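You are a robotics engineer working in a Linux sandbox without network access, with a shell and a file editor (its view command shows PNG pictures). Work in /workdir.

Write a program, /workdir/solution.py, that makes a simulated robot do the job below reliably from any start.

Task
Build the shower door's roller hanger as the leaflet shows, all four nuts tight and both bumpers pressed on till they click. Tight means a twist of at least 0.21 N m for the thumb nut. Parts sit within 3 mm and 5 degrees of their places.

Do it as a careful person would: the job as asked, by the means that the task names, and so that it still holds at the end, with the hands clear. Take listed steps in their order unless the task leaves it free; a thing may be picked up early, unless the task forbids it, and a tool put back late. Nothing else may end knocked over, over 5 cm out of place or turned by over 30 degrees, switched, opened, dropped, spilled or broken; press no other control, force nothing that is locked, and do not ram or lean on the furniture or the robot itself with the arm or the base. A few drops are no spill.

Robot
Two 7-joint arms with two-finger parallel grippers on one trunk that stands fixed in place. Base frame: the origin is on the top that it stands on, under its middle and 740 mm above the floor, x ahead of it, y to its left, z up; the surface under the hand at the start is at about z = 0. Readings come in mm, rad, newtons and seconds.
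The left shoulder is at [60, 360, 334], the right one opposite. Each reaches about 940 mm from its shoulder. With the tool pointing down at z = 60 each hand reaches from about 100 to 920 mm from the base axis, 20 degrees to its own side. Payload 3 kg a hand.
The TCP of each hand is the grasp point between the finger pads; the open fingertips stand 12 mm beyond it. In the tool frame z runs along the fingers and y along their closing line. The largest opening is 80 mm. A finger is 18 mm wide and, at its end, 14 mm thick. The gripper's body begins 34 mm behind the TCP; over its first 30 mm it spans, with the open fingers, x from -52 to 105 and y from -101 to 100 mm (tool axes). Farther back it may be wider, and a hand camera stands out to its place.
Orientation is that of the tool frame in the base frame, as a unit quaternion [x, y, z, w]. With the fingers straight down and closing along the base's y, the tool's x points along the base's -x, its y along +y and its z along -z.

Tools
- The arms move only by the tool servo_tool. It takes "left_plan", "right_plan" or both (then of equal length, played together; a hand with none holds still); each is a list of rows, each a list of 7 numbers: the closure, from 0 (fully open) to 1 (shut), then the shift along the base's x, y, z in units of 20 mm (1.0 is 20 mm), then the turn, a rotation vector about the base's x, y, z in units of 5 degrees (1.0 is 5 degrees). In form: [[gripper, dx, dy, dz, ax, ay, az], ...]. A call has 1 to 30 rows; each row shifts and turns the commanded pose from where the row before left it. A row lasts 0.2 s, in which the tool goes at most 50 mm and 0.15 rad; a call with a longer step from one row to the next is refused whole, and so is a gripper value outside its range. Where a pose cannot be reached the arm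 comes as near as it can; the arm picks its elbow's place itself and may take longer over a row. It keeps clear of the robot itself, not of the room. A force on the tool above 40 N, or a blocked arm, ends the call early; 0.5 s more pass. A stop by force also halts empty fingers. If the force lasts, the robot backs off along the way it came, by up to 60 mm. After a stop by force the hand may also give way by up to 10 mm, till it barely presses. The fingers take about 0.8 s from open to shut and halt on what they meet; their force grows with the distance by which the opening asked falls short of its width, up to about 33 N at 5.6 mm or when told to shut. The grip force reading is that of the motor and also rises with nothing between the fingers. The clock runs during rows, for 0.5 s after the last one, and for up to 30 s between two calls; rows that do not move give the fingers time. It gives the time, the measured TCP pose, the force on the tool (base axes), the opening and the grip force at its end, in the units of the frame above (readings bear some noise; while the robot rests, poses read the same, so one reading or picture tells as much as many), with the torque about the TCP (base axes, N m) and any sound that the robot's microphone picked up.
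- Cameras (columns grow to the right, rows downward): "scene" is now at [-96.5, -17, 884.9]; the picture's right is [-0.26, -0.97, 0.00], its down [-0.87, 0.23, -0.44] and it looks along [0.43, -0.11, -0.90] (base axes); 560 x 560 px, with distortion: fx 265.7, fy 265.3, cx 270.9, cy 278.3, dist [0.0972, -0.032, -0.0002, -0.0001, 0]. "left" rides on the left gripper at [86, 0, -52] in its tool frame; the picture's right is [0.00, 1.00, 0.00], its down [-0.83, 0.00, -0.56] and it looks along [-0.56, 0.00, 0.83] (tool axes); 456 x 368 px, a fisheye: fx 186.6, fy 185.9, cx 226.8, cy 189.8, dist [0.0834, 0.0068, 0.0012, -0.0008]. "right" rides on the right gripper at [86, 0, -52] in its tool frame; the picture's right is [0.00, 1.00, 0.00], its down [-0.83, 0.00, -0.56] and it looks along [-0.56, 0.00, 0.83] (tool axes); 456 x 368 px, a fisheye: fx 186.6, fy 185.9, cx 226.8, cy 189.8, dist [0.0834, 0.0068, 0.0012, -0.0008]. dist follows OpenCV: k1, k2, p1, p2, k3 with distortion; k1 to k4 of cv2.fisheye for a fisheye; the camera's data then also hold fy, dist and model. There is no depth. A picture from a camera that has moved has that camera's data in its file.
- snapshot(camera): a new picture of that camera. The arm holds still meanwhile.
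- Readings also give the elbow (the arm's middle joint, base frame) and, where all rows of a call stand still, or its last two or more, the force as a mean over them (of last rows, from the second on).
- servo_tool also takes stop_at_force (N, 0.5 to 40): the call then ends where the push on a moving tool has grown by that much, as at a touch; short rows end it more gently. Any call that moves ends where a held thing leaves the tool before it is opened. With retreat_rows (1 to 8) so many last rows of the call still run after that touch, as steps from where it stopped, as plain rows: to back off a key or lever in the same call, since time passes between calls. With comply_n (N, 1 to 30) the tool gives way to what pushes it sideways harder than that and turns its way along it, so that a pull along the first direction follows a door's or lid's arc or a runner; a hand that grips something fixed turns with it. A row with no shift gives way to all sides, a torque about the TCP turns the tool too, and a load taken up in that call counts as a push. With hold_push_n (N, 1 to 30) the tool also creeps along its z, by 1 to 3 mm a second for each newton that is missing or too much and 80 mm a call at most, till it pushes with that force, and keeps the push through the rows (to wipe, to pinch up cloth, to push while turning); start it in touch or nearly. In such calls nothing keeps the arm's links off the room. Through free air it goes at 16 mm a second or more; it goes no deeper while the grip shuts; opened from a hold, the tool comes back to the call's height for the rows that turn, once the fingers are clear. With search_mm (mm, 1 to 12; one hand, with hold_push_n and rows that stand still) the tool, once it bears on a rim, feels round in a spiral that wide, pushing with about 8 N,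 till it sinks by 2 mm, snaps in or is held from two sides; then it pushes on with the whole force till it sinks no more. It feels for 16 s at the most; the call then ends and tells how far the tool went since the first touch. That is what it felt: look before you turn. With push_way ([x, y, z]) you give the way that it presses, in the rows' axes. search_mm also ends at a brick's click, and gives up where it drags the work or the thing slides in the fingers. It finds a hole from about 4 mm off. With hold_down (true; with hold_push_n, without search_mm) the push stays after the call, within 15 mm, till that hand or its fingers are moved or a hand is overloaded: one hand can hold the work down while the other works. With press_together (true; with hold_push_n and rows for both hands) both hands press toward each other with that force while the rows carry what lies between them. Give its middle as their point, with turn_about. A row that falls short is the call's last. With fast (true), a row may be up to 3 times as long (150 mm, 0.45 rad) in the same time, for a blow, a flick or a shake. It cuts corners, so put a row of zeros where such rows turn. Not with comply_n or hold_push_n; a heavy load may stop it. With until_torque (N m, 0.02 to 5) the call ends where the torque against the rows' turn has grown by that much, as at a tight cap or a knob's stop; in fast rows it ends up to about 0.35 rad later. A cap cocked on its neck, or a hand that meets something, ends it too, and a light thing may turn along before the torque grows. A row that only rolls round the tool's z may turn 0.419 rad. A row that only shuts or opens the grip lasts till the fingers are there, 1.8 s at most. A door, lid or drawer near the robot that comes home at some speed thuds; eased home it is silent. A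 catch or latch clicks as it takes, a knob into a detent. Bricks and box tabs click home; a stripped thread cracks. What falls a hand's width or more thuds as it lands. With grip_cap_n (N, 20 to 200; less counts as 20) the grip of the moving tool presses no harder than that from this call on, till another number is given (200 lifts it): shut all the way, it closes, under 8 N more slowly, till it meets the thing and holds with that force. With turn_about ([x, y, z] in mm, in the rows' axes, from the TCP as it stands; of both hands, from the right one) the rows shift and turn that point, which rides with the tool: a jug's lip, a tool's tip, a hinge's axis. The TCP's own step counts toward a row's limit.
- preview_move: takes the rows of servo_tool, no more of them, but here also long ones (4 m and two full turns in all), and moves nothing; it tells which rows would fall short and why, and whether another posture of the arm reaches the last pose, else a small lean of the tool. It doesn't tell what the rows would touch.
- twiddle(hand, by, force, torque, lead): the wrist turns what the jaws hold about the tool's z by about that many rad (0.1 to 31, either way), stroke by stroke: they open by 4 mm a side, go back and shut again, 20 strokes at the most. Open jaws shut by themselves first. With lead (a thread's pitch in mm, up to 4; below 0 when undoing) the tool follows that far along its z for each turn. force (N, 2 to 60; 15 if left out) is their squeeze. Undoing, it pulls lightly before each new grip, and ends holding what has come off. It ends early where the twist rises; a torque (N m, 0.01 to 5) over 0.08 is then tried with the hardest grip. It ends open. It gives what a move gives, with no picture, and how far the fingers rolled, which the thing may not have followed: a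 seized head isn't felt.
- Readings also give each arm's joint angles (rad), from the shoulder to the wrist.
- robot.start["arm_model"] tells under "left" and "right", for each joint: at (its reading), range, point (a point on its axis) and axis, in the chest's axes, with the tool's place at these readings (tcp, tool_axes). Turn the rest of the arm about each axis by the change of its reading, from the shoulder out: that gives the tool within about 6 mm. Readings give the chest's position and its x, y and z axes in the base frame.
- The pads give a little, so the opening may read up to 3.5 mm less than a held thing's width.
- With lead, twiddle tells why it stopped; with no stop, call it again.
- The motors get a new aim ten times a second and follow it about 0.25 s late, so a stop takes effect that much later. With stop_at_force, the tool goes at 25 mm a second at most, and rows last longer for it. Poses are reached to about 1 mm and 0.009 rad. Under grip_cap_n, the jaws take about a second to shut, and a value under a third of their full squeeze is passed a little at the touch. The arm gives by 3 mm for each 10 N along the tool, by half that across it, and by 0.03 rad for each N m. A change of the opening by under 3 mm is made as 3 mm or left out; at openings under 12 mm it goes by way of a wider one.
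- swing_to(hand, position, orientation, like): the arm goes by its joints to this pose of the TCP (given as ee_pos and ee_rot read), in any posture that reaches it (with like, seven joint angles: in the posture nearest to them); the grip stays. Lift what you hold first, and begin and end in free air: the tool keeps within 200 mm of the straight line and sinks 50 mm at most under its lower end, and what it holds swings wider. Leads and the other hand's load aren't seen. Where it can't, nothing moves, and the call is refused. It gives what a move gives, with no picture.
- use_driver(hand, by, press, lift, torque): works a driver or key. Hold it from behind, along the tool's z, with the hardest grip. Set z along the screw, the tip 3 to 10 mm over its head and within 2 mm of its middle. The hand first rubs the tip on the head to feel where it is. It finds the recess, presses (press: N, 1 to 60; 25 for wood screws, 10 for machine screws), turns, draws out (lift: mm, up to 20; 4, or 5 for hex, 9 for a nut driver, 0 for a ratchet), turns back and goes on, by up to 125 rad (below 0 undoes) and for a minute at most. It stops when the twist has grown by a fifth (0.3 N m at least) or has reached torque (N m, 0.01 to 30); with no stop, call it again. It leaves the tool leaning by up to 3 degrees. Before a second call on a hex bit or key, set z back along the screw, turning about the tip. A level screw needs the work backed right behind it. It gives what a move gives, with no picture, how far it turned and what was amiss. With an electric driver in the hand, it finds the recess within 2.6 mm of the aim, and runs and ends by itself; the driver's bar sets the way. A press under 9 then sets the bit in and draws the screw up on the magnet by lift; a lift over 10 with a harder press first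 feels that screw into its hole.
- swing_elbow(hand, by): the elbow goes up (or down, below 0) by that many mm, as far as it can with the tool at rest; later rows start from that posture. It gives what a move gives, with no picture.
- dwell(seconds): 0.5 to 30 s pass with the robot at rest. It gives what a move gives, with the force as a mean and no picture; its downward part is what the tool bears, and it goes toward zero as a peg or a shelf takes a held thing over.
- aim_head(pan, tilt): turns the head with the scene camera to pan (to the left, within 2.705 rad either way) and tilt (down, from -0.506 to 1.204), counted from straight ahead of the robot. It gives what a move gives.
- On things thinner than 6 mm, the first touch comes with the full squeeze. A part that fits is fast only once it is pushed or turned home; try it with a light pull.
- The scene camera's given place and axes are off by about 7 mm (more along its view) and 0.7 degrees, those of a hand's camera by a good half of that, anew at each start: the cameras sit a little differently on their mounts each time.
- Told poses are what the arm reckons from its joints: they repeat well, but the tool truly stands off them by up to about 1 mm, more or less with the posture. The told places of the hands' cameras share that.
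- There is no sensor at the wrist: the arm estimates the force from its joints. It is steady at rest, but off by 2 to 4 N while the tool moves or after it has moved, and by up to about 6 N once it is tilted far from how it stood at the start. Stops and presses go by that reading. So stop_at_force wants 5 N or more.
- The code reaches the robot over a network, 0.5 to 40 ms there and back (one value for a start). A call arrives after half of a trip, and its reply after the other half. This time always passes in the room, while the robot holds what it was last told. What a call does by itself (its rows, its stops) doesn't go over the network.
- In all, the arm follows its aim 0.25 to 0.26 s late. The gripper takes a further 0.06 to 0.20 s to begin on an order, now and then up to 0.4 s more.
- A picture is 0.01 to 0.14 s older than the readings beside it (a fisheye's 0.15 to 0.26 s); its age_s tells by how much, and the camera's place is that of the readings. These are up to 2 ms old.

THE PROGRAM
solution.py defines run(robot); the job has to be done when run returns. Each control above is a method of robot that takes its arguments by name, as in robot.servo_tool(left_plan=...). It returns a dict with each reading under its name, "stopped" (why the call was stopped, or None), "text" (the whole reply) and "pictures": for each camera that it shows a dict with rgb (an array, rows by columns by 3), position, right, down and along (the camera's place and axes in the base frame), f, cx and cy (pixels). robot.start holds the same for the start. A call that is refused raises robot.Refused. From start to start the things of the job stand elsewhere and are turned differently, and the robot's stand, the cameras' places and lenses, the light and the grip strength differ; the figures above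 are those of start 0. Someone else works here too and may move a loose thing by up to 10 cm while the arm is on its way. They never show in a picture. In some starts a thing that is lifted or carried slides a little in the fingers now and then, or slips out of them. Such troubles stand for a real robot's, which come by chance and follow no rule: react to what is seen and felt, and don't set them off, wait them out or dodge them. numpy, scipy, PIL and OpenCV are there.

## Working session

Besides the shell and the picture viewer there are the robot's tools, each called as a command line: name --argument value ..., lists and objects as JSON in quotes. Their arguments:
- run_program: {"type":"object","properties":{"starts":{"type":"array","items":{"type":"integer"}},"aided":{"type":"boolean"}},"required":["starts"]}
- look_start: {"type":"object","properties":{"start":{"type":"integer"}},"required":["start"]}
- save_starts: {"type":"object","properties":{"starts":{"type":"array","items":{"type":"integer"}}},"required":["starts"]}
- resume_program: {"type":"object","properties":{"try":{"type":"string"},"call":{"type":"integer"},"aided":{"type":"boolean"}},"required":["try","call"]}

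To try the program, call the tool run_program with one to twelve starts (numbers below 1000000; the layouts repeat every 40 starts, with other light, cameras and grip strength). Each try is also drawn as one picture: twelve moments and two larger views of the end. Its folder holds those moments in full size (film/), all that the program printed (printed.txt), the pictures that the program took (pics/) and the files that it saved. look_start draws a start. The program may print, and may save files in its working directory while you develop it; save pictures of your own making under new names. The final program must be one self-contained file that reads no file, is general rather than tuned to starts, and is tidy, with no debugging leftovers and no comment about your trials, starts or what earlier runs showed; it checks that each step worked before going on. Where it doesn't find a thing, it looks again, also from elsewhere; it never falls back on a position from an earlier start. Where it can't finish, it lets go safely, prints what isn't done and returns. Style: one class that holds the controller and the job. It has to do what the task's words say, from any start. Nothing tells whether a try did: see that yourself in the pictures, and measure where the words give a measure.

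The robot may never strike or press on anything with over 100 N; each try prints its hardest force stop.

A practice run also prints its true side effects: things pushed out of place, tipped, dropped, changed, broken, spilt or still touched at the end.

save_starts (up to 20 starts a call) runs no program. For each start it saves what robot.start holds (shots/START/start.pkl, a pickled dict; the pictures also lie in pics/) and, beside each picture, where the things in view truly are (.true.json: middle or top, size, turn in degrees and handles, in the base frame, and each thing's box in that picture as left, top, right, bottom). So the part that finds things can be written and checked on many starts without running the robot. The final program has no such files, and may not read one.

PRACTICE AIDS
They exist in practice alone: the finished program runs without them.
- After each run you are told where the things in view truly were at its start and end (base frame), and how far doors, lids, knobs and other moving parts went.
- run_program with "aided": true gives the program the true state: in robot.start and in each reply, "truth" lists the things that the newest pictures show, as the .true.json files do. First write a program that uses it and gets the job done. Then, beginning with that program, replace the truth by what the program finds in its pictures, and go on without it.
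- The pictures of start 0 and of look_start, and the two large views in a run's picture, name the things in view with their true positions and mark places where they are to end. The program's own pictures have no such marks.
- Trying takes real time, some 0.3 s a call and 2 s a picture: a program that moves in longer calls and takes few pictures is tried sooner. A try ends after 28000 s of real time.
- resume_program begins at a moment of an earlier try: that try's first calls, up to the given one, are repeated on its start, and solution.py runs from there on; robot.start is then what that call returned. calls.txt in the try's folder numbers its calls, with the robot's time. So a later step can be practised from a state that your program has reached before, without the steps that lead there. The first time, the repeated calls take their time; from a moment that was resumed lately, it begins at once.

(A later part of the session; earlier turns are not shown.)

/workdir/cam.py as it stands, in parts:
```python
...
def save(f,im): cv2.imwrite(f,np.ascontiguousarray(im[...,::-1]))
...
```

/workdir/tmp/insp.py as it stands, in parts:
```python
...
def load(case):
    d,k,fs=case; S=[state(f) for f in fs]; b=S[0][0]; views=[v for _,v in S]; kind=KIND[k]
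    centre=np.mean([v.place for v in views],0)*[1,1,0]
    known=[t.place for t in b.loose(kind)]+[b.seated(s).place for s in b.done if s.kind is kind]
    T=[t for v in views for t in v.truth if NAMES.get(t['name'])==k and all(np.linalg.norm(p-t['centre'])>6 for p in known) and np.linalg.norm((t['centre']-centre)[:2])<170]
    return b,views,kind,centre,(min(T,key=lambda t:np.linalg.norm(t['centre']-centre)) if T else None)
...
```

```bash
cd /workdir; n=$(grep -n "===== .*bumper" runs/036_start150/log.txt | head -1 | cut -d: -f1); sed -n "$n,\$p" runs/036_start150/log.txt | cut -c1-230; echo; for s in 162 151 182; do grep -h "STOPPED" runs/036_start$s/log.txt | grep -v twiddle | cut -c1-200; done
```

```text
1060 #687 ===== left bumper
1064 #691   v71 map [ 389. -286.   86.] gas0 cla0 rol0 was0 bus0 sle0 nut0 bum2 cpu 0.09
1064 #691 seize left bumper [ 314.8  -359.18    8.38] axis [-0.68 -0.74 -0.05] score 0.69 yaw/lean [-132.6  -12. ] 
1071 #697   width 15.7 [-1.55  0.    7.08] 0.05
1072 #698 set_down
1078 #702   v72 set_down in hand: truth-belief (tool) [ 3.91 -0.24 -2.83] tilt 91
1078 #702   v72 map [ 238. -107.   84.] gas0 cla0 rol0 was0 bus0 sle0 nut0 bum1 cpu 0.02
1084 #708   v73 map [ 228. -103.   83.] gas0 cla0 rol0 was0 bus0 sle0 nut0 bum2 cpu 0.26
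1088 #712   v74 map [ 315. -152.  142.] gas0 cla0 rol0 was0 bus0 sle0 nut0 bum2 cpu 0.71
1088 #712 seize left bumper [ 316.64 -158.3     8.38] axis [ 0.87 -0.5  -0.05] score 0.71 yaw/lean [-30.  42.] 
1093 #716   width 15.8 [-6.74 -0.    3.77] -0.67
1095 #717 set_down
1102 #721   v75 set_down in hand: truth-belief (tool) [0.72 0.62 0.11] tilt 19
1102 #721   v75 map [ 414. -112.   55.] gas0 cla0 rol0 was0 bus0 sle0 nut0 bum1 cpu 0.28
1108 #727   v76 map [433. -98.  47.] gas0 cla0 rol0 was0 bus0 sle0 nut0 bum1 cpu 0.4
1112 #731   v77 map [ 405. -162.  185.] gas0 cla0 rol0 was0 bus0 sle0 nut0 bum2 cpu 0.73
1115 #735   v78 map [285. -93. 185.] gas0 cla0 rol0 was0 bus0 sle0 nut0 bum2 cpu 0.8
1120 #739   v79 map [ 280. -235.  185.] gas0 cla0 rol0 was0 bus0 sle0 nut0 bum2 cpu 0.7
1120 #739 INSPECT v77-79 bumper true on plate [-138. -242.    9.] tilt 93 err 0.75 ('plain', '93', 0.61)
1120 #739 INSPECT v77-79 bumper true on plate [   8. -209.   11.] tilt 0 err 1.26 ('plain', '0', 0.61)
1128 #743   v80 map [ 384. -221.  110.] gas0 cla0 rol0 was0 bus0 sle0 nut0 bum2 cpu 0.42
1128 #743 seize left bumper [ 324.65 -157.12   11.  ] axis [0. 0. 1.] score 0.72 yaw/lean [-225.    0.] 
1133 #746   width 15.7 [-0.13  0.    8.4 ] 0.4
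1140 #751   v81 face_seat in hand: truth-belief (tool) [0.12 0.15 0.  ] tilt 2
1160 #772 SOUND ['heard: snap']
1167 #776 ===== right bumper
1171 #780   v83 map [124. -88.  85.] gas0 cla0 rol0 was0 bus0 sle0 nut0 bum1 cpu 0.46
1171 #780 seize left bumper [ 178.18 -182.28    8.38] axis [ 0.54 -0.84 -0.05] score 0.67 yaw/lean [-57.6 -12. ] 
1178 #786   width 15.7 [-0.5  -0.    6.66] -0.15
1180 #787 set_down
1183 #791   v84 set_down in hand: truth-belief (tool) [ 1.97 -0.6  -1.25] tilt 91
1183 #791   v84 map [196. -74.  83.] gas0 cla0 rol0 was0 bus0 sle0 nut0 bum0 cpu 0.01
1189 #797   v85 map [189. -65.  82.] gas0 cla0 rol0 was0 bus0 sle0 nut0 bum1 cpu 0.28
1196 #801   v86 map [ 295. -262.   62.] gas0 cla0 rol0 was0 bus0 sle0 nut0 bum1 cpu 0.21
1196 #801 seize left bumper [ 237.68 -157.02    8.38] axis [ 0.5  -0.87 -0.05] score 0.71 yaw/lean [-240.  -25.] 
1203 #807   width 15.7 [5.55 0.   5.82] -0.1
1205 #808 set_down
1214 #813   v87 set_down in hand: truth-belief (tool) [ 1.16 -0.37 -1.79] tilt 18
1214 #813   v87 map [ 271. -151.  157.] gas0 cla0 rol0 was0 bus0 sle0 nut0 bum0 cpu 0.01
1220 #819   v88 map [ 302. -168.  141.] gas0 cla0 rol0 was0 bus0 sle0 nut0 bum1 cpu 0.6
1244 #827   v89 map [309. -80. 111.] gas0 cla0 rol0 was0 bus0 sle0 nut0 bum1 cpu 0.35
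1244 #827 seize left bumper [ 283.85 -162.51   11.  ] axis [0. 0. 1.] score 0.7 yaw/lean [-105.    0.] 
1250 #832   width 15.7 [ 0.2 -0.   6.9] -1.1
1251 #835 STOPPED servo_tool stopped in row 4 (left hand): the held thing left the tool; the commanded pose is now the measured o t 1252.4 [285.0, -145.5, 90.1] [0.3, -1.1, 0.8] [255.0, 231.1, 562.1] [60.2, -839.6, 298.8] [-1.2, -
1252 #835 MISHAP the bumper slipped out of the fingers
1254 #837 ===== right bumper
1257 #841   v90 map [ 370. -152.  184.] gas0 cla0 rol0 was0 bus0 sle0 nut0 bum1 cpu 0.7
1261 #845   v91 map [255. -74. 185.] gas0 cla0 rol0 was0 bus0 sle0 nut0 bum1 cpu 0.82
1261 #846   preview left_ left hand would fall short: row 2, 3, 4, 5, 6, 7 (row 2: the arm would meet the other arm; short by 12.0 mm and 0.14 rad; another posture of the arm reaches the last pose
1261 #847   preview left_ left hand would fall short: row 3, 4, 5, 6, 7, 8, 9 (row 3: the arm would meet the other arm; short by 25.0 mm and 0.279 rad; another posture of the arm reaches the last 
1268 #851   v92 map [ 239. -207.  184.] gas0 cla0 rol0 was0 bus0 sle0 nut0 bum1 cpu 0.59
1268 #851 INSPECT v90-92 bumper true on plate [  26. -220.    9.] tilt 93 err 1.37 ('plain', '93', 0.62)
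1289 #857 STOPPED servo_tool stopped in row 7 (right hand): the arm was blocked (arm near the robot's body); the commanded pose i t 1290.7 [60.0, 840.2, 299.6] [0.0, 0.4, 0.1] [35.1, 390.9, 657.9] [282.8, -165.9, 99.2] [-3.2, 2.4,
1291 #857 MISHAP the right arm was stopped on its way
1292 #858 ===== right bumper
1294 #862   v93 map [ 321. -163.  143.] gas0 cla0 rol0 was0 bus0 sle0 nut0 bum1 cpu 0.49
1294 #862 seize right bumper [ 339.79 -169.45    8.38] axis [-0.98  0.2  -0.05] score 0.62 yaw/lean [168.36  50.  ] 
1299 #866   width 16.0 [-8.1  -0.    3.29] 0.71
1301 #867 set_down
1306 #871   v94 set_down in hand: truth-belief (tool) [-0.23 -0.77 -0.54] tilt 11
1306 #871   v94 map [ 534. -172.   65.] gas0 cla0 rol0 was0 bus0 sle0 nut0 bum0 cpu 0.01
1312 #877   v95 map [ 554. -184.   59.] gas0 cla0 rol0 was0 bus0 sle0 nut0 bum0 cpu 0.16
1316 #881   v96 map [ 360. -102.  191.] gas0 cla0 rol0 was0 bus0 sle0 nut0 bum1 cpu 0.99
1320 #885   v97 map [ 466. -190.  192.] gas0 cla0 rol0 was0 bus0 sle0 nut0 bum1 cpu 0.58
1323 #889   v98 map [490. -54. 192.] gas0 cla0 rol0 was0 bus0 sle0 nut0 bum2 cpu 0.86
1323 #889 INSPECT v96-98 bumper true on plate [ 126. -167.   11.] tilt 0 err 0.49 ('plain', '0', 0.7)
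1333 #893   v99 map [321.  98. 122.] gas0 cla0 rol0 was0 bus0 sle0 nut0 bum1 cpu 0.93
1338 #897   v100 map [ 386. -181.  119.] gas0 cla0 rol0 was0 bus0 sle0 nut0 bum2 cpu 0.69
1338 #897 seize right bumper [ 443.05 -121.9    11.  ] axis [0. 0. 1.] score 0.66 yaw/lean [45.  0.] 
1342 #900   width 15.7 [ 0.05 -0.    8.  ] 0.0
1347 #905   v101 face_seat in hand: truth-belief (tool) [ 0.94  0.45 -0.4 ] tilt 0
1353 #911 SOUND ['heard: snap']

557 #444 STOPPED servo_tool stopped in row 13 (left hand): the held thing left the tool; the commanded pose is now the measured  t 560.0 [411.3, 124.2, 89.8] [1.0, -0.7, -1.1] [181.0, 305.0, 631.8] [6
```

View /workdir/runs/036_start150/film.png

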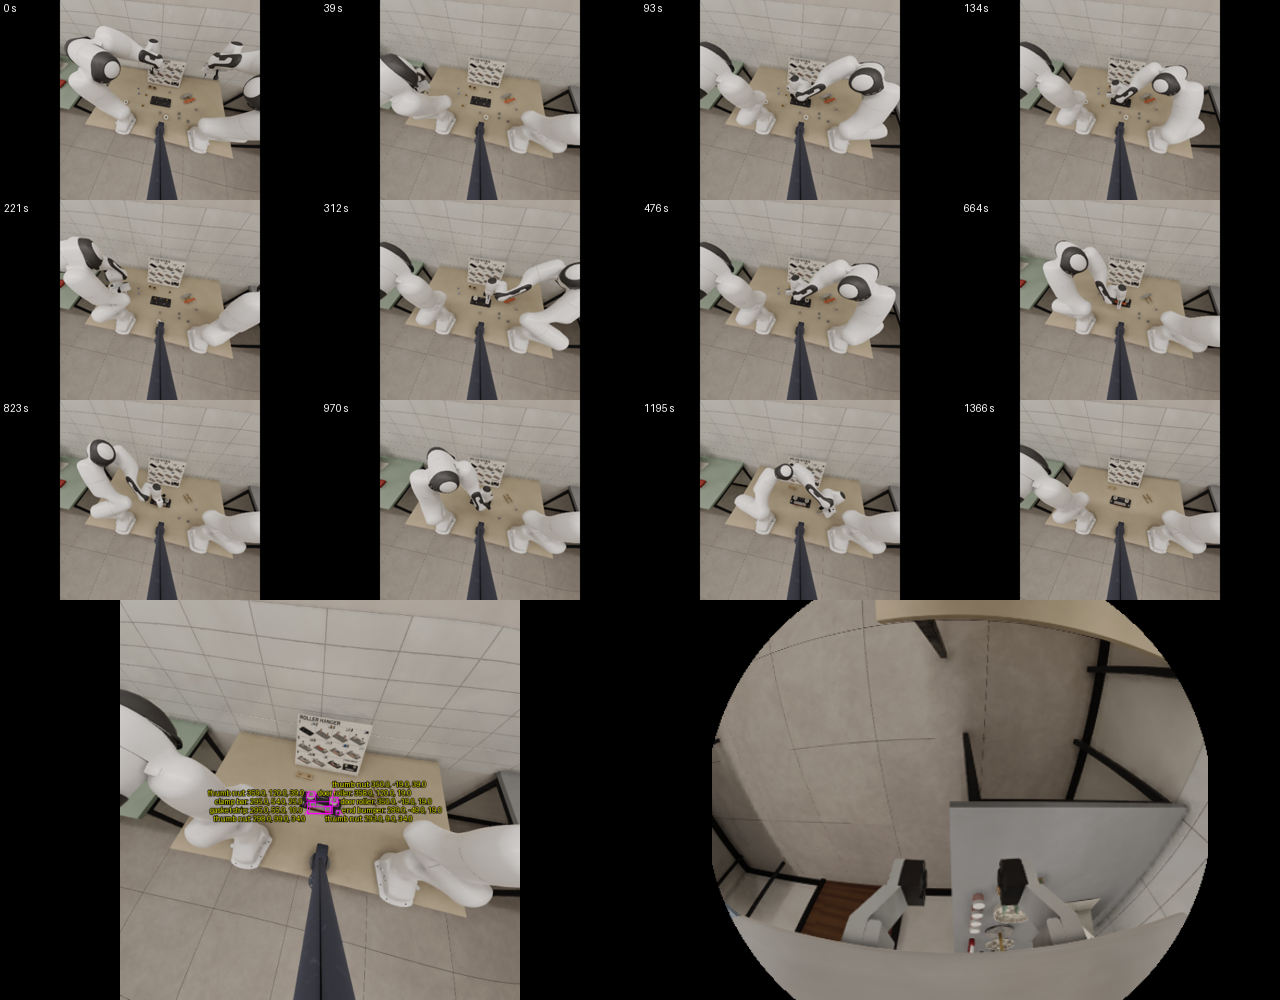

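```bash
cd /workdir && ls runs/036_start150/film; python3 - <<'E'
import pickle,glob,numpy as np
from PIL import Image
ims=[]
for k in (81,82,98,99,101,102):
    f=glob.glob('runs/036_start150/v%03d_*.pkl'%k)[0]; d=pickle.load(open(f,'rb'))
    print(f,[(t['centre'],t['tilt']) for t in d['truth'] if 'bumper' in t['name']],[(t['kind'],t['place'].round()) for t in d['things']])
    ims.append(list(d['pictures'].values())[0]['rgb'])
Image.fromarray(np.vstack([np.hstack(ims[:3]),np.hstack(ims[3:])])).save('tmp/s.png')
import os
f=sorted(glob.glob('runs/036_start150/film/*'))[-1]; im=Image.open(f); print(f,im.size)
E
```

```text
00_0s.png
01_39s.png
02_93s.png
03_134s.png
04_221s.png
05_312s.png
06_476s.png
07_664s.png
08_823s.png
09_970s.png
10_1195s.png
11_1366s.png
runs/036_start150/v081_face_seat.pkl [([176.0, -181.0, 9.0], 93), ([303.0, 156.0, 82.0], 2)] [('bumper', array([ 176., -181.,    8.]))]
runs/036_start150/v082_fasten.pkl [([176.0, -181.0, 9.0], 93), ([302.0, 157.0, 19.0], 0)] [('bumper', array([ 176., -181.,    8.]))]
runs/036_start150/v098_look_from.pkl [([443.0, -122.0, 11.0], 0), ([302.0, 157.0, 19.0], 0)] [('bumper', array([ 443., -122.,   11.]))]
runs/036_start150/v099_pick.pkl [([443.0, -122.0, 11.0], 0), ([302.0, 157.0, 19.0], 0)] [('bumper', array([ 443., -122.,   11.])), ('bumper', array([386., 144.,  16.]))]
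runs/036_start150/v101_face_seat.pkl [([288.0, -49.0, 83.0], 0), ([302.0, 157.0, 19.0], 0)] [('bumper', array([376.,  34.,  16.]))]
runs/036_start150/v102_fasten.pkl [([289.0, -49.0, 19.0], 0), ([302.0, 157.0, 19.0], 0)] [('bumper', array([376.,  34.,  16.]))]
runs/036_start150/film/11_1366s.png (640, 400)
```

View /workdir/tmp/s.png

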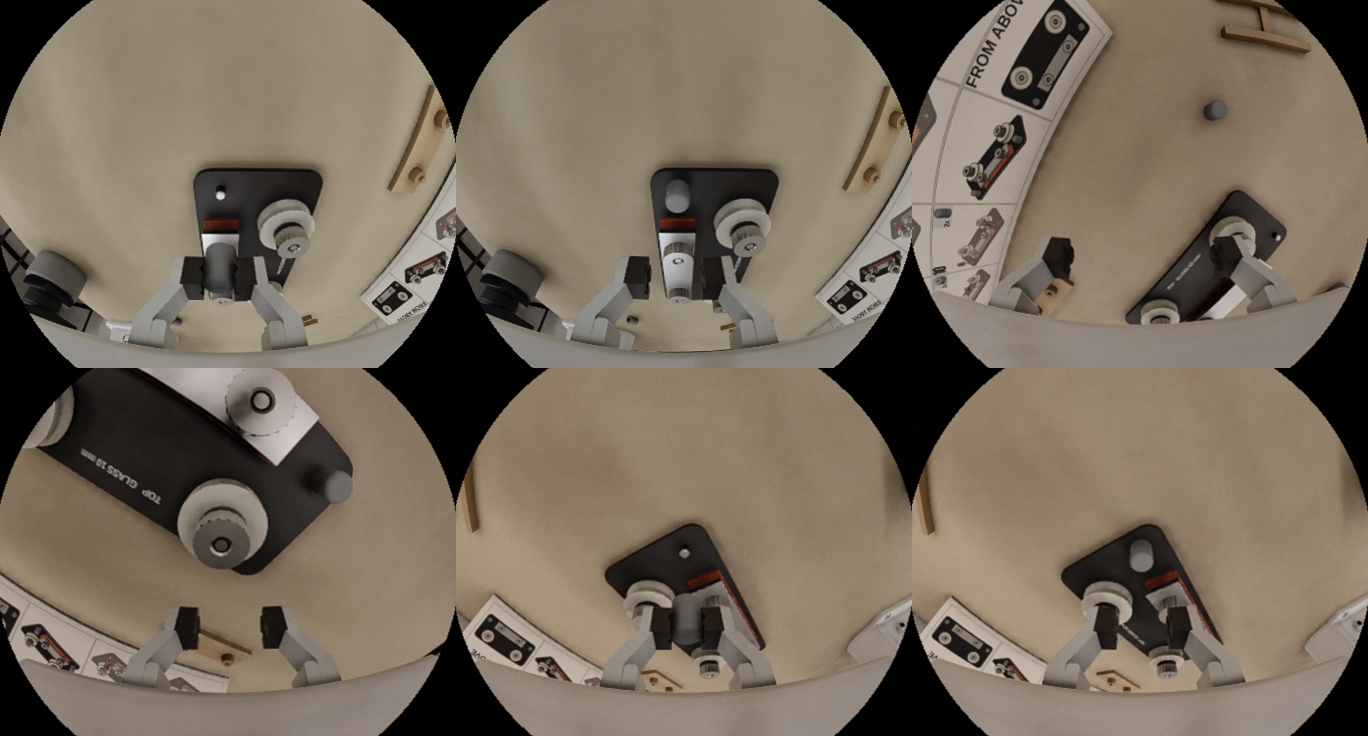

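```bash
cd /workdir && grep -H "STOPPED" runs/0[23]*/log.txt | grep -v "twiddle\|left the tool" | cut -c1-250 | tail -30; for s in 182 162 150; do ls runs/035_start$s/pics | wc -l; done
```

```text
runs/020_start1/log.txt:436 #293 STOPPED servo_tool stopped in row 12 (left hand): the force on the tool passed its limit at 40 N (the readings are from t 438.5 [356.9, 172.7, 45.8] [-3.9, -0.5, -1.0] [223.1, 358.9, 617.0] [59.8, -839.6, 299.3] [-0.9
runs/020_start1/log.txt:805 #521 STOPPED servo_tool stopped in row 5 (right hand): the force on the tool passed its limit at 40 N (the readings are from t 807.0 [60.1, 839.3, 299.1] [-2.5, 0.5, -2.2] [8.9, 390.8, 655.0] [299.0, 150.2, 42.1] [-2.1, -0
runs/020_start22/log.txt:619 #387 STOPPED servo_tool stopped in row 14 (left hand): the force on the tool passed its limit at 40 N (the readings are from t 622.1 [169.1, -50.9, 46.9] [-1.4, -0.3, 0.3] [227.2, 237.0, 586.0] [210.2, -101.3, 620.0] [0.4
runs/020_start22/log.txt:877 #564 STOPPED servo_tool stopped in row 12 (right hand): the arm was blocked; the commanded pose is now the measured one t 881.8 [60.2, 840.2, 299.4] [-1.6, 0.0, -0.8] [70.0, 391.0, 658.9] [197.8, -18.5, 299.6] [1.0, -2.5,
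runs/020_start22/log.txt:884 #568 STOPPED servo_tool stopped in row 3 (right hand): the arm was blocked; the commanded pose is now the measured one t 886.5 [60.4, 840.1, 299.4] [-1.7, 0.5, -1.1] [71.1, 389.9, 658.9] [197.0, -19.6, 303.0] [0.6, -2.8, 
runs/020_start22/log.txt:888 #572 STOPPED servo_tool stopped in row 3 (right hand): the arm was blocked (forearm on something outside); the commanded pos t 892.3 [60.2, 840.1, 299.4] [-2.2, -0.5, -1.6] [69.9, 389.6, 659.1] [194.5, -21.3, 310.0] [1.3,
runs/020_start3/log.txt:1384 #878 STOPPED servo_tool stopped in row 8 (right hand): the force on the tool passed its limit at 40 N (the readings are from t 1386.2 [60.9, 839.9, 299.8] [-2.5, -0.1, -0.4] [-5.0, 392.1, 652.9] [247.7, -2.1, 25.5] [1.5, 
runs/020_start5/log.txt:826 #585 STOPPED servo_tool stopped in row 6 (left hand): the force on the tool passed its limit at 40 N (the readings are from  t 827.6 [300.4, 47.6, 40.6] [-1.4, -0.7, -0.2] [186.8, 248.2, 613.0] [60.8, -840.0, 300.7] [-0.9,
runs/024_start20/log.txt:1139 #766 STOPPED servo_tool stopped in row 8 (right hand): the force on the tool passed its limit at 40 N (the readings are from t 1141.2 [60.0, 839.7, 300.4] [0.6, -0.1, -0.7] [24.1, 389.9, 657.1] [295.1, -46.4, 25.3] [0.1,
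runs/026_start34/log.txt:524 #394 STOPPED servo_tool stopped in row 2 (left hand): the force on the tool passed its limit at 45 N (the readings are from  t 525.5 [204.2, -125.9, 50.8] [0.3, -0.2, -0.7] [235.3, 140.1, 499.9] [59.6, -839.3, 300.4] [-0.
runs/026_start34/log.txt:530 #400 STOPPED servo_tool stopped in row 2 (left hand): the force on the tool passed its limit at 40 N (the readings are from  t 531.7 [205.6, -122.9, 53.9] [1.1, -3.4, -4.3] [246.0, 168.1, 521.9] [59.6, -839.3, 300.4] [-0.
runs/027_start3/log.txt:2230 #1471 STOPPED servo_tool stopped in row 14 (right hand): the arm was blocked (arm near the robot's body); the commanded pose  t 2240.2 [60.1, 839.5, 300.2] [-0.5, 0.5, 0.7] [49.9, 389.9, 659.1] [186.3, -131.3, 91.0] [-0.6
runs/036_start150/log.txt:1289 #857 STOPPED servo_tool stopped in row 7 (right hand): the arm was blocked (arm near the robot's body); the commanded pose i t 1290.7 [60.0, 840.2, 299.6] [0.0, 0.4, 0.1] [35.1, 390.9, 657.9] [282.8, -165.9, 99.2] [-3.2
196
168
190
```

```bash
cd /workdir && sed -n '/#76[0-9] /p' runs/024_start20/log.txt | cut -c1-200; grep -B6 -A3 "#293 STOPPED" runs/020_start1/log.txt | cut -c1-200;  grep -B6 -A3 "#585 STOPPED" runs/020_start5/log.txt | cut -c1-200; python3 - <<'E'
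import json,glob,re,numpy as np
for s in (162,150,182,166):
    L=[l.split() for l in open(f'/workdir/runs/035_start{s}/calls.txt')]
    t=[float(l[1]) for l in L]; out=[];seg=[]
    snaps=[i for i,l in enumerate(L) if l[3]=='snapshot']
    print('==',s)
    for a,b in zip(snaps,snaps[1:]):
        fs=glob.glob(f'/workdir/runs/035_start{s}/pics/*{a+1:03d}_*.json')
        if b-a>=8:
            d=np.diff(t[a:b]); 
            p=json.load(open(fs[0])).get('position') if fs else None
            if p and abs(p[2]-142)<12 and b-a<60: print(a+1,np.round(p),' '.join('%.1f'%x+('T' if L[a+1+i][3]=='twiddle' else '') for i,x in enumerate(d)))
E
```

```text
1133 #760   v85 face_seat in hand: truth-belief (tool) [1.37 0.47 0.41] tilt 1
1133 #760 hold 0.26 0.31
1139 #765 lower left bumper 0.0 0.0 0.98 10
1139 #766 STOPPED servo_tool stopped in row 8 (right hand): the force on the tool passed its limit at 40 N (the readings are from t 1141.2 [60.0, 839.7, 300.4] [0.6, -0.1, -0.7] [24.1, 389.9, 657.1] [
1139 #766 SOUND ['heard: snap']
1141 #766 push 25 -1.92 snap
384 #269 stroke 2.8 2.8 40.76 [-0.53  1.17  7.01] [-5.8, 5.0, 0.9]
393 #273 stroke 5.4 8.2 40.76 [ 0.27 -2.33  5.71] [-0.3, -3.8, -1.6]
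402 #277 stroke 5.4 13.62 40.76 [-0.23  2.77  3.51] [-2.7, 5.2, -1.0]
411 #281 stroke 5.41 19.03 40.76 [-1.03 -3.23  4.31] [-3.5, -4.8, -2.4]
420 #285 stroke 5.41 24.44 40.76 [2.17 3.17 2.01] [-0.4, 5.1, -0.7]
430 #289 stroke 5.41 29.85 40.76 [-2.53 -4.23  1.51] [-5.8, -7.6, -1.5]
436 #293 STOPPED servo_tool stopped in row 12 (left hand): the force on the tool passed its limit at 40 N (the readings are from t 438.5 [356.9, 172.7, 45.8] [-3.9, -0.5, -1.0] [223.1, 358.9, 617.0] [
438 #293 stroke 5.4 33.91 40.76 [ 1.07  3.27 -0.99] [-3.9, -0.5, -1.0]
447 #297 stroke 5.4 39.31 40.76 [-0.83 -1.33 -0.59] [-3.9, -3.8, -0.7]
452 #301 stroke 2 41.31 40.76 [1.27 1.37 0.31] [1.8, 1.8, -2.1]
775 #561 stroke 2.4 2.4 38.68 [-0.8  -0.47  6.4 ] [-0.1, -0.5, 0.1]
783 #565 stroke 5.2 7.61 38.68 [-0.9  -0.17  5.5 ] [-2.4, 2.0, 3.0]
793 #569 stroke 5.21 12.82 38.68 [-0.9   0.43  3.4 ] [-5.7, 3.5, 1.4]
802 #573 stroke 5.2 18.02 38.68 [1.   2.53 3.  ] [-3.7, 6.8, -0.6]
811 #577 stroke 5.2 23.23 38.68 [ 0.3  -5.17  2.  ] [-1.7, -4.4, -0.9]
820 #581 stroke 5.2 28.42 38.68 [-0.5   6.33  0.7 ] [-2.3, 10.6, 4.6]
826 #585 STOPPED servo_tool stopped in row 6 (left hand): the force on the tool passed its limit at 40 N (the readings are from  t 827.6 [300.4, 47.6, 40.6] [-1.4, -0.7, -0.2] [186.8, 248.2, 613.0] [6
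828 #585 stroke 5.2 30.07 38.68 [ 0.2  -0.57 -0.9 ] [-1.4, -0.7, -0.2]
834 #589 stroke 5.21 35.28 38.68 [ 0.4  -0.17  1.2 ] [1.5, -4.2, 2.9]
841 #593 stroke 3.39 38.66 38.68 [-0.4  -2.27 -0.5 ] [-4.3, -8.5, 2.4]
== 162
250 [ 356. -107.  142.] 0.9 1.0 1.9 0.9 1.3 0.1 4.3 1.0
== 150
455 [299. 136. 143.] 0.9 0.9 0.9 1.0 2.1 1.1 1.6 0.0 4.0 1.0
== 182
719 [185. 153. 143.] 1.3 0.9 1.0 0.9 1.3 0.8 0.9 0.9 0.9 1.2 0.7 1.0 0.9 0.9 3.2 0.9 1.1 0.7 1.1
== 166
218 [439.  99. 143.] 1.3 1.1 0.9 0.9 1.9 1.5 1.5 0.0 4.9 1.0
```

```bash
cd /workdir && cat tmp/pics.py; python3 tmp/pics.py runs/035_start151 | tail -42; n=$(grep -n "do not get down" runs/036_start162/log.txt | head -1 | cut -d: -f1); sed -n "$((n-10)),$((n+8))p" runs/036_start162/log.txt | cut -c1-200
```

```text
import json,glob,numpy as np,sys,cv2
d=sys.argv[1]+'/'
snaps=[l.split() for l in open(d+'calls.txt') if 'snapshot' in l]
fs=sorted(glob.glob(d+'pics/*.json'),key=lambda f:int(f.split('/')[-1].split('_')[0]))[-len(snaps):]
if len(sys.argv)==2:
    for s,f in zip(snaps,fs):
        j=json.load(open(f)); print('#'+s[0],int(float(s[1])),f.split('/')[-1].split('_')[1][0].upper(),*np.round(j['position']).astype(int),end=' | ')
else:
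    T=[]
    for n in sys.argv[2:]:
        f=fs[[s[0] for s in snaps].index(n)]; im=cv2.imread(f[:-5]+'.png'); cv2.putText(im,n,(5,20),0,0.7,(0,255,255),2); T.append(im)
    while len(T)%3: T.append(0*T[0])
    cv2.imwrite('tmp/sheet.png',np.vstack([np.hstack(T[i:i+3]) for i in range(0,len(T),3)]))
#8 11 L 258 14 162 | #12 15 L 322 28 162 | #16 19 L 419 -83 162 | #20 23 L 321 81 261 | #24 29 L 80 80 260 | #28 35 L 480 320 261 | #32 39 L 239 480 260 | #36 46 L 480 1 261 | #41 56 L -159 161 261 | #48 75 R 247 -97 161 | #52 79 R 288 -124 163 | #56 84 R 405 -22 162 | #60 88 R 321 -81 261 | #64 93 R 399 -400 261 | #68 99 R 192 64 116 | #76 108 R 274 -2 142 | #84 118 R 273 -3 142 | #91 134 L 80 -73 118 | #102 145 L 272 -98 142 | #111 156 L 274 -98 142 | #115 159 L 394 105 112 | #125 171 L 356 107 142 | #134 181 L 356 108 143 | #141 198 R 188 122 113 | #150 211 R 357 -206 142 | #156 218 R 356 -207 142 | #160 222 R 394 102 128 | #171 234 R 440 -2 142 | #180 243 R 438 -4 143 | #184 247 R 402 176 129 | #195 260 R 356 -207 142 | #203 268 R 355 -208 142 | #207 271 R 495 -190 113 | #217 281 R 440 -4 142 | #267 375 R 272 4 142 | #271 378 R 422 -163 113 | #282 390 R 272 -142 142 | #334 484 R 271 -132 143 | #341 501 L 406 -202 121 | #352 513 L 299 36 143 | #361 523 L 299 39 142 | #365 528 L 418 453 112 | #376 542 L 321 80 143 | #385 552 L 321 80 142 | #392 572 R 294 232 112 | #403 586 R 320 -178 142 | #411 595 R 319 -179 142 | #415 599 R 513 -355 122 | #426 611 R 296 -137 142 | #432 618 R 297 -137 142 | #439 633 L 152 -110 112 | #450 646 L 225 38 142 | #503 745 L 384 4 142 | #507 748 L 396 -282 114 | #518 760 L 380 -71 142 | #557 796 L 381 -116 141 | #645 878 L 276 -76 114 | #651 884 L 274 -76 117 | #655 888 L 240 -48 114 | #666 901 L 212 -67 142 | #670 904 L 202 -104 143 | #724 1007 L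 371 -108 141 | #728 1011 L 250 -126 68 | #739 1026 L 152 -161 162 | #745 1032 L 188 -160 145 | #749 1038 L 189 -74 117 | #758 1049 L 307 146 143 | #768 1060 L 307 148 142 | #772 1064 L 260 -6 130 | #783 1079 L 102 -86 137 | #789 1085 L 113 -92 134 | #793 1088 L 85 -77 110 | #797 1092 L 158 -118 147 | #808 1107 L 215 -65 60 | #814 1113 L 226 -45 54 | #818 1119 L 108 -220 191 | #822 1122 L 238 -174 191 | #826 1125 L 134 -84 191 | #830 1136 L 206 -80 116 | #840 1149 L 317 -221 142 | #850 1160 L 316 -222 133 | 1074 #727 swing_to left [58.0, 389.9, 658.9] None
1087 #732   v74 map [258. -75. 118.] gas0 cla0 rol0 was0 bus0 sle0 nut0 bum2 cpu 0.37
1087 #732 seize left bumper [ 283.94 -161.69   11.  ] axis [0. 0. 1.] score 0.67 yaw/lean [-75.   0.] 
1092 #736   width 14.8 [-0.19 -0.    8.2 ] 0.2
1098 #741   v75 face_seat in hand: truth-belief (tool) [-0.07  0.36 -0.8 ] tilt 1
1102 #744 SOUND ['heard: snap']
1107 #748 ===== right bumper
1112 #752   v77 map [ 198. -256.  150.] gas0 cla0 rol0 was0 bus0 sle0 nut0 bum1 cpu 0.26
1112 #752 seize left bumper [ 198.46 -251.07    8.38] axis [-0.8   0.6   0.05] score 0.63 yaw/lean [-36.96  42.  ] 
1117 #757   width 33.9 None 17.03
1117 #757 MISHAP the fingers do not get down round the bumper
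1120 #760 ===== right bumper
1133 #764 swing_to left [59.2, 390.2, 659.1] None
1146 #769   v78 map [ 171. -330.  193.] gas0 cla0 rol0 was0 bus0 sle0 nut0 bum1 cpu 0.27
1149 #773   v79 map [ 275. -239.  193.] gas0 cla0 rol0 was0 bus0 sle0 nut0 bum1 cpu 0.39
1152 #777   v80 map [ 146. -194.  193.] gas0 cla0 rol0 was0 bus0 sle0 nut0 bum1 cpu 0.42
1152 #777 INSPECT v78-80 bumper true on plate [-123. -307.    9.] tilt 93 err 1.03 ('plain', '93', 0.56)
1164 #781   v81 map [ 272. -152.   68.] gas0 cla0 rol0 was0 bus0 sle0 nut0 bum1 cpu 0.2
1164 #781 seize left bumper [ 196.94 -253.94    8.38] axis [-0.79  0.61 -0.05] score 0.74 yaw/lean [-127.44  -25.  ] 
```

```bash
cd /workdir && python3 tmp/pics.py runs/035_start151 518 557 645 651 666 670 724 758 768
```

```text
(no output)
```

View /workdir/tmp/sheet.png

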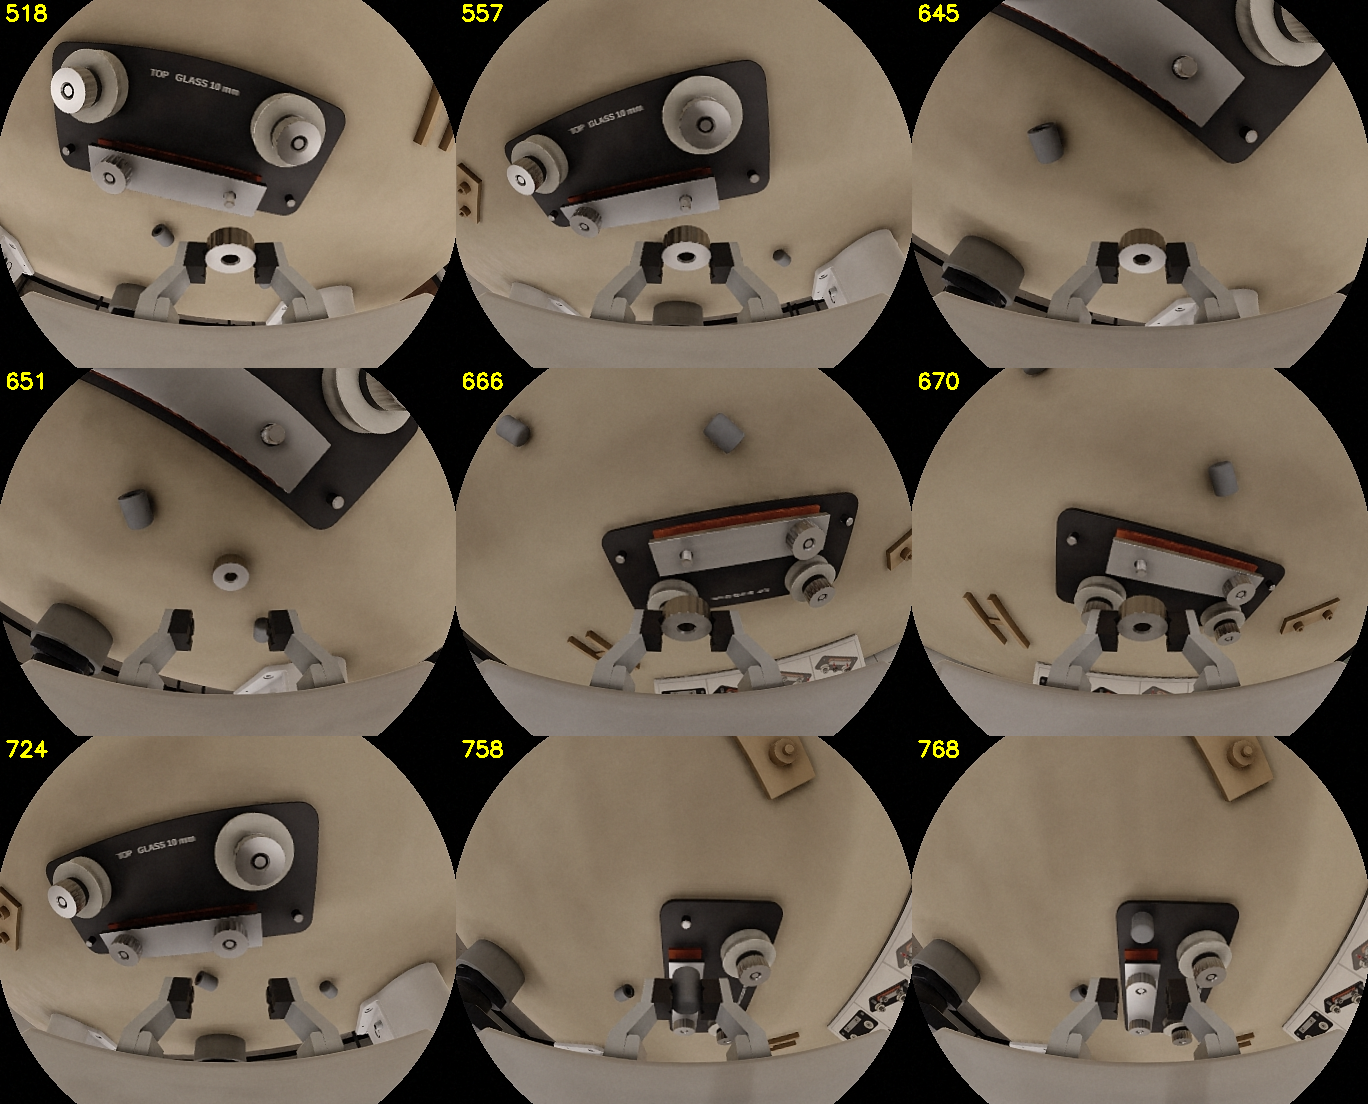

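```bash
cd /workdir && cat src/a2_vision.py | sed -n 1,140p; sed -n '/^KINDS\|^NUT\|^SEATS\|^AXLE\|^CLAMP\|^PIN/,+6p' src/a1_shapes.py | head -60; cat runs/035_start151/pics/$(ls runs/035_start151/pics | grep json | sed -n 8p)
```

```text
# ---------------------------------------------------------------------- pictures

def make_view(picture, blockers):
    """A picture made ready for measuring. Blockers are spheres (x, y, z, radius) that hide what is behind them."""
    axes = Rotation.from_matrix(np.column_stack([picture[key] for key in ("right", "down", "along")])).as_matrix()
    log = np.log(cv2.GaussianBlur(np.asarray(picture["rgb"], np.float32), (0, 0), 0.7) + 8)
    colour = log @ np.float32([[1 / 3, 1, 1], [1 / 3, 0, -1], [1 / 3, -1, 0]])
    gx, gy = (cv2.Sobel(colour, cv2.CV_32F, *order) / 8 for order in ((1, 0), (0, 1)))
    strongest = cv2.dilate((gx * gx + gy * gy).sum(-1), np.ones((3, 3), np.uint8))
    edges = np.dstack([(gx * gx - gy * gy).sum(-1), 2 * (gx * gy).sum(-1)]) / (strongest[..., None] + 0.03 ** 2)
    place = np.array(picture["position"], float)
    return SimpleNamespace(told_place=place, told_axes=axes, place=place, axes=axes, blockers=blockers,
                           fisheye=picture.get("model") == "fisheye", dist=np.array(picture.get("dist", np.zeros(5))),
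                           focus=np.array([picture["f"], picture.get("fy", picture["f"])]),
                           middle=np.array([picture["cx"], picture["cy"]]), colour=colour, edges=edges)


def remounted(view, error):
    """The view with its camera shifted (mm) and turned (0.01 rad) in its own axes."""
    return SimpleNamespace(**{**vars(view), "place": view.told_place + view.told_axes @ error[:3],
                              "axes": view.told_axes @ Rotation.from_rotvec(error[3:6] / 100).as_matrix()})


def project(view, points):
    x, y, z = np.moveaxis((np.asarray(points, float) - view.place) @ view.axes, -1, 0)
    k = view.dist
    if view.fisheye:
        radius = np.maximum(np.hypot(x, y), 1e-9)
        angle = np.arctan2(radius, z)
        scale = angle * np.polyval([*k[3::-1], 1], angle ** 2) / radius
        u, v = x * scale, y * scale
    else:
        x, y = x / np.maximum(z, 1), y / np.maximum(z, 1)
        square = x * x + y * y
        scale = np.polyval([k[4], k[1], k[0], 1], np.minimum(square, 2.5))
        u = x * scale + 2 * k[2] * x * y + k[3] * (square + 2 * x * x)
        v = y * scale + 2 * k[3] * x * y + k[2] * (square + 2 * y * y)
    return np.stack([u, v], -1) * view.focus + view.middle


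def sample(image, pixels, how=cv2.INTER_LINEAR):
    count = pixels[..., 0].size
    flat = np.resize(pixels.astype(np.float32), (count // 1000 + 1, 1000, 2))
    values = cv2.remap(image, flat, None, how).reshape(-1, image.shape[2])
    return values[:count].reshape(*pixels.shape[:-1], image.shape[2])


def in_sight(view, points):
    pixels, size = project(view, points), np.array(view.colour.shape[1::-1])
    framed = np.all((pixels > 5) & (pixels < size - 6), -1)
    if view.fisheye:
        framed &= np.linalg.norm(pixels - size / 2, axis=-1) < size[0] / 2 - 12
    rays, centres = points - view.place, view.blockers[:, :3] - view.place
    along = unit(rays) @ centres.T
    struck = (np.sum(centres ** 2, -1) - along ** 2 < view.blockers[:, 3] ** 2) & (along > 0)
    return framed & ~np.any(struck & (along < np.linalg.norm(rays, axis=-1, keepdims=True)), -1)


def contour(kind, places, axes, eye):
    """For each place of such a part: points on its edges, their directions and which of them face the eye.
    The axes are the same for all places, or one set for each."""
    local_eye = (eye - places)[:, None] @ axes
    to_eye = local_eye - kind.points
    facing = (kind.ends * unit(to_eye)[..., 2] > 0.2) | (np.sum(kind.sides * to_eye, -1) > 0)
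    flanks = unit(np.cross(local_eye, UP)) * kind.flanks[:, :1] + UP * kind.flanks[:, 1:]
    points = np.concatenate([np.broadcast_to(kind.points, to_eye.shape), flanks], 1)
    tangents = np.vstack([kind.tangents, np.tile(UP, (len(kind.flanks), 1))])
    from_side = np.abs(unit(local_eye)[..., 2]) < 0.9
    return (places[:, None] + points @ axes.swapaxes(-1, -2), tangents @ axes.swapaxes(-1, -2),
            np.hstack([facing, np.repeat(from_side, len(kind.flanks), 1)]))


def edge_match(view, kind, places, axes):
    """From 0 to 1: how well the picture's edges follow those of such a part, at each of these places."""
    points, tangents, facing = contour(kind, places, axes, view.place)
    pixels = project(view, points)
    u, v = np.moveaxis(unit(project(view, points + 0.2 * tangents) - pixels), -1, 0)
    agreement = np.sum(sample(view.edges, pixels) * np.stack([v * v - u * u, -2 * u * v], -1), -1)
    return np.sum(agreement * facing, 1) / facing.sum(1)


def plate_outline(plate, eye):
    """The outline of the plate (x, y, z, yaw) as the eye sees it, and its outward normals."""
    points, normals = (rows @ turned(plate[3]).T for rows in rim(PLATE.half, PLATE.corner, 5))
    near = np.sum((eye - points - plate[:3]) * normals, 1) > 0
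    return points + plate[:3] + UP * np.where(near, PLATE.under, PLATE.top)[:, None], normals


def dark_borders(view, points, outward, reach):
    """Near each point: the pixel where dark turns light outward, the border's normal and whether there is one."""
    pixels = project(view, points)
    normals = unit(project(view, points + 0.2 * np.cross(UP, outward)) - pixels)[:, ::-1] * [1, -1]
    normals *= np.sign(np.sum((project(view, points + 0.2 * outward) - pixels) * normals, -1, keepdims=True))
    steps = np.arange(-reach - 0.75, reach + 0.76, 0.25)
    light = sample(view.colour, pixels[:, None] + steps[:, None] * normals[:, None], cv2.INTER_CUBIC)[..., 0]
    light = np.exp(light - light.max(1, keepdims=True))
    rise = light[:, 4:] - light[:, :-4]
    best = rise[:, 1:-1].argmax(1) + 1
    before, peak, after = (rise[np.arange(len(best)), best + step] for step in (-1, 0, 1))
    offset = steps[2:-2][best] + 0.125 * np.clip((after - before) / np.maximum(2 * peak - before - after, 1e-6), -2, 2)
    found = (peak >= np.maximum(np.maximum(before, after), 0.08)) & (light.min(1) < 0.6) & in_sight(view, points)
    return pixels + offset[:, None] * normals, normals, found


def fit_plate(views, plate, error, reaches, calibrate=False):
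    """The plate's pose that fits its outline in these views, or None, and the camera's error: its shift, its turn and
    how far its blur moves a border. The error is fitted too if asked for."""
    first = np.r_[plate[:2], 0, plate[3], error]
    spread = np.r_[50, 50, 0.01 if calibrate else 0.5, 1, [3, 3, 8, 0.7, 0.7, 0.7, 0.5] if calibrate else [1e-3] * 7]

    def outlines(guess):
        mounted = [remounted(view, guess[4:]) for view in views]
        return [(view, *plate_outline(guess[:4], view.place)) for view in mounted]

    def misses(guess):
        return np.concatenate([np.sum((project(view, points) - pixels) * normals, 1)[found] + guess[10]
                               for (view, points, _), (pixels, normals, found) in zip(outlines(guess), borders)])

    best = first
    for reach in reaches:
        borders = [dark_borders(*outline, reach) for outline in outlines(best)]
        best = least_squares(lambda guess: np.r_[misses(guess), 0.5 * (guess - first) / spread], best, f_scale=0.4,
                             loss="cauchy" if reach < 4 else "soft_l1", x_scale=np.minimum(spread, 1)).x
    sides = np.vstack([rim(PLATE.half, PLATE.corner, 5)[1][found] for _, _, found in borders])
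    sides = sides[np.abs(misses(best)) < 0.7]
    on_sides, on_ends = np.sum(np.abs(sides[:, :2]) > 0.7, 0) / len(views)
    return (best[:4], best[4:]) if on_sides >= 12 and on_ends >= 6 and on_sides + on_ends >= 26 else (None, error)


def top_view(view, centre, reach, step, height):
    """A square grid of points on a level plane, and their colours."""
    x, y = np.mgrid[-reach:reach + 1:step, -reach:reach + 1:step]
    points = np.stack([x + centre[0], y + centre[1], np.full(x.shape, float(height))], -1)
    return points, sample(view.colour, project(view, points))


def best_pattern(points, feature, boxes, yaws):
    """Where weighted boxes (x, y, half sizes, weight) gather most of a top view's feature: score and (x, y, yaw)."""
    step = points[1, 0, 0] - points[0, 0, 0]
    reach = int(max(np.hypot(abs(box[0]) + box[2], abs(box[1]) + box[3]) for box in boxes) / step) + 1
NUT = make_kind("nut", 4, 28, 12, 4.7, 16, [(-0.6, 0.9), *GREY])
GASKET = make_kind("gasket", 1, 32, 4, 5, 11.5, [(-1.0, 0.3), (0.45, 1.4), (0.3, 0.9)], length=140, store=12)
SLEEVE = make_kind("sleeve", 2, 18, 10, 4.6, 13, [(-1.3, 0.3), (-1.5, -0.4), (-0.8, -0.17)])
BAR = make_kind("clamp bar", 1, 32, 6, 5, 12, [(-0.7, 0.8), *GREY], length=140, store=12)
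BUMPER = make_kind("bumper", 2, 18, 22, 4.3, 19, [(-1.1, 0.1), *GREY], [(9, 0), (8, 21.6)], blind=True)
KINDS = (GASKET, BAR, ROLLER, WASHER, BUSH, SLEEVE, NUT, BUMPER)

AXLE_STUD, CLAMP_STUD, PIN = (26, 70, 44), (-33, 45, 39), (-33, 103, 18)
# The part, its stud (x, y, top), the height of its seat and how well a picture must match for it to count as there.
LEAFLET_STEPS = [(BUSH, AXLE_STUD, 8, 0.33), (ROLLER, AXLE_STUD, 11, 0.4), (WASHER, AXLE_STUD, 28, 0.46),
                 (NUT, AXLE_STUD, 33, 0.39), (GASKET, CLAMP_STUD, 8, 0.4), (SLEEVE, CLAMP_STUD, 12, 0.37),
                 (BAR, CLAMP_STUD, 22, 0.45), (NUT, CLAMP_STUD, 28, 0.3), (BUMPER, PIN, 8, 0.4)]
SEATS = [SimpleNamespace(kind=kind, middle=np.array([x, side * y, bottom + kind.height / 2]), on_end=top - bottom,
                         least_match=match, name={1: "left ", 0: "", -1: "right "}[side] + kind.name
{"position": [80.1, 80.2, 259.5], "right": [0.505, 0.863, 0.0054], "down": [0.837, -0.4913, 0.2408], "along": [0.2105, -0.1172, -0.9705], "f": 186.6, "cx": 226.8, "cy": 189.8, "fy": 185.9, "dist": [0.0834, 0.0068, 0.0012, -0.0008], "model": "fisheye", "age_s": 0.226}
```

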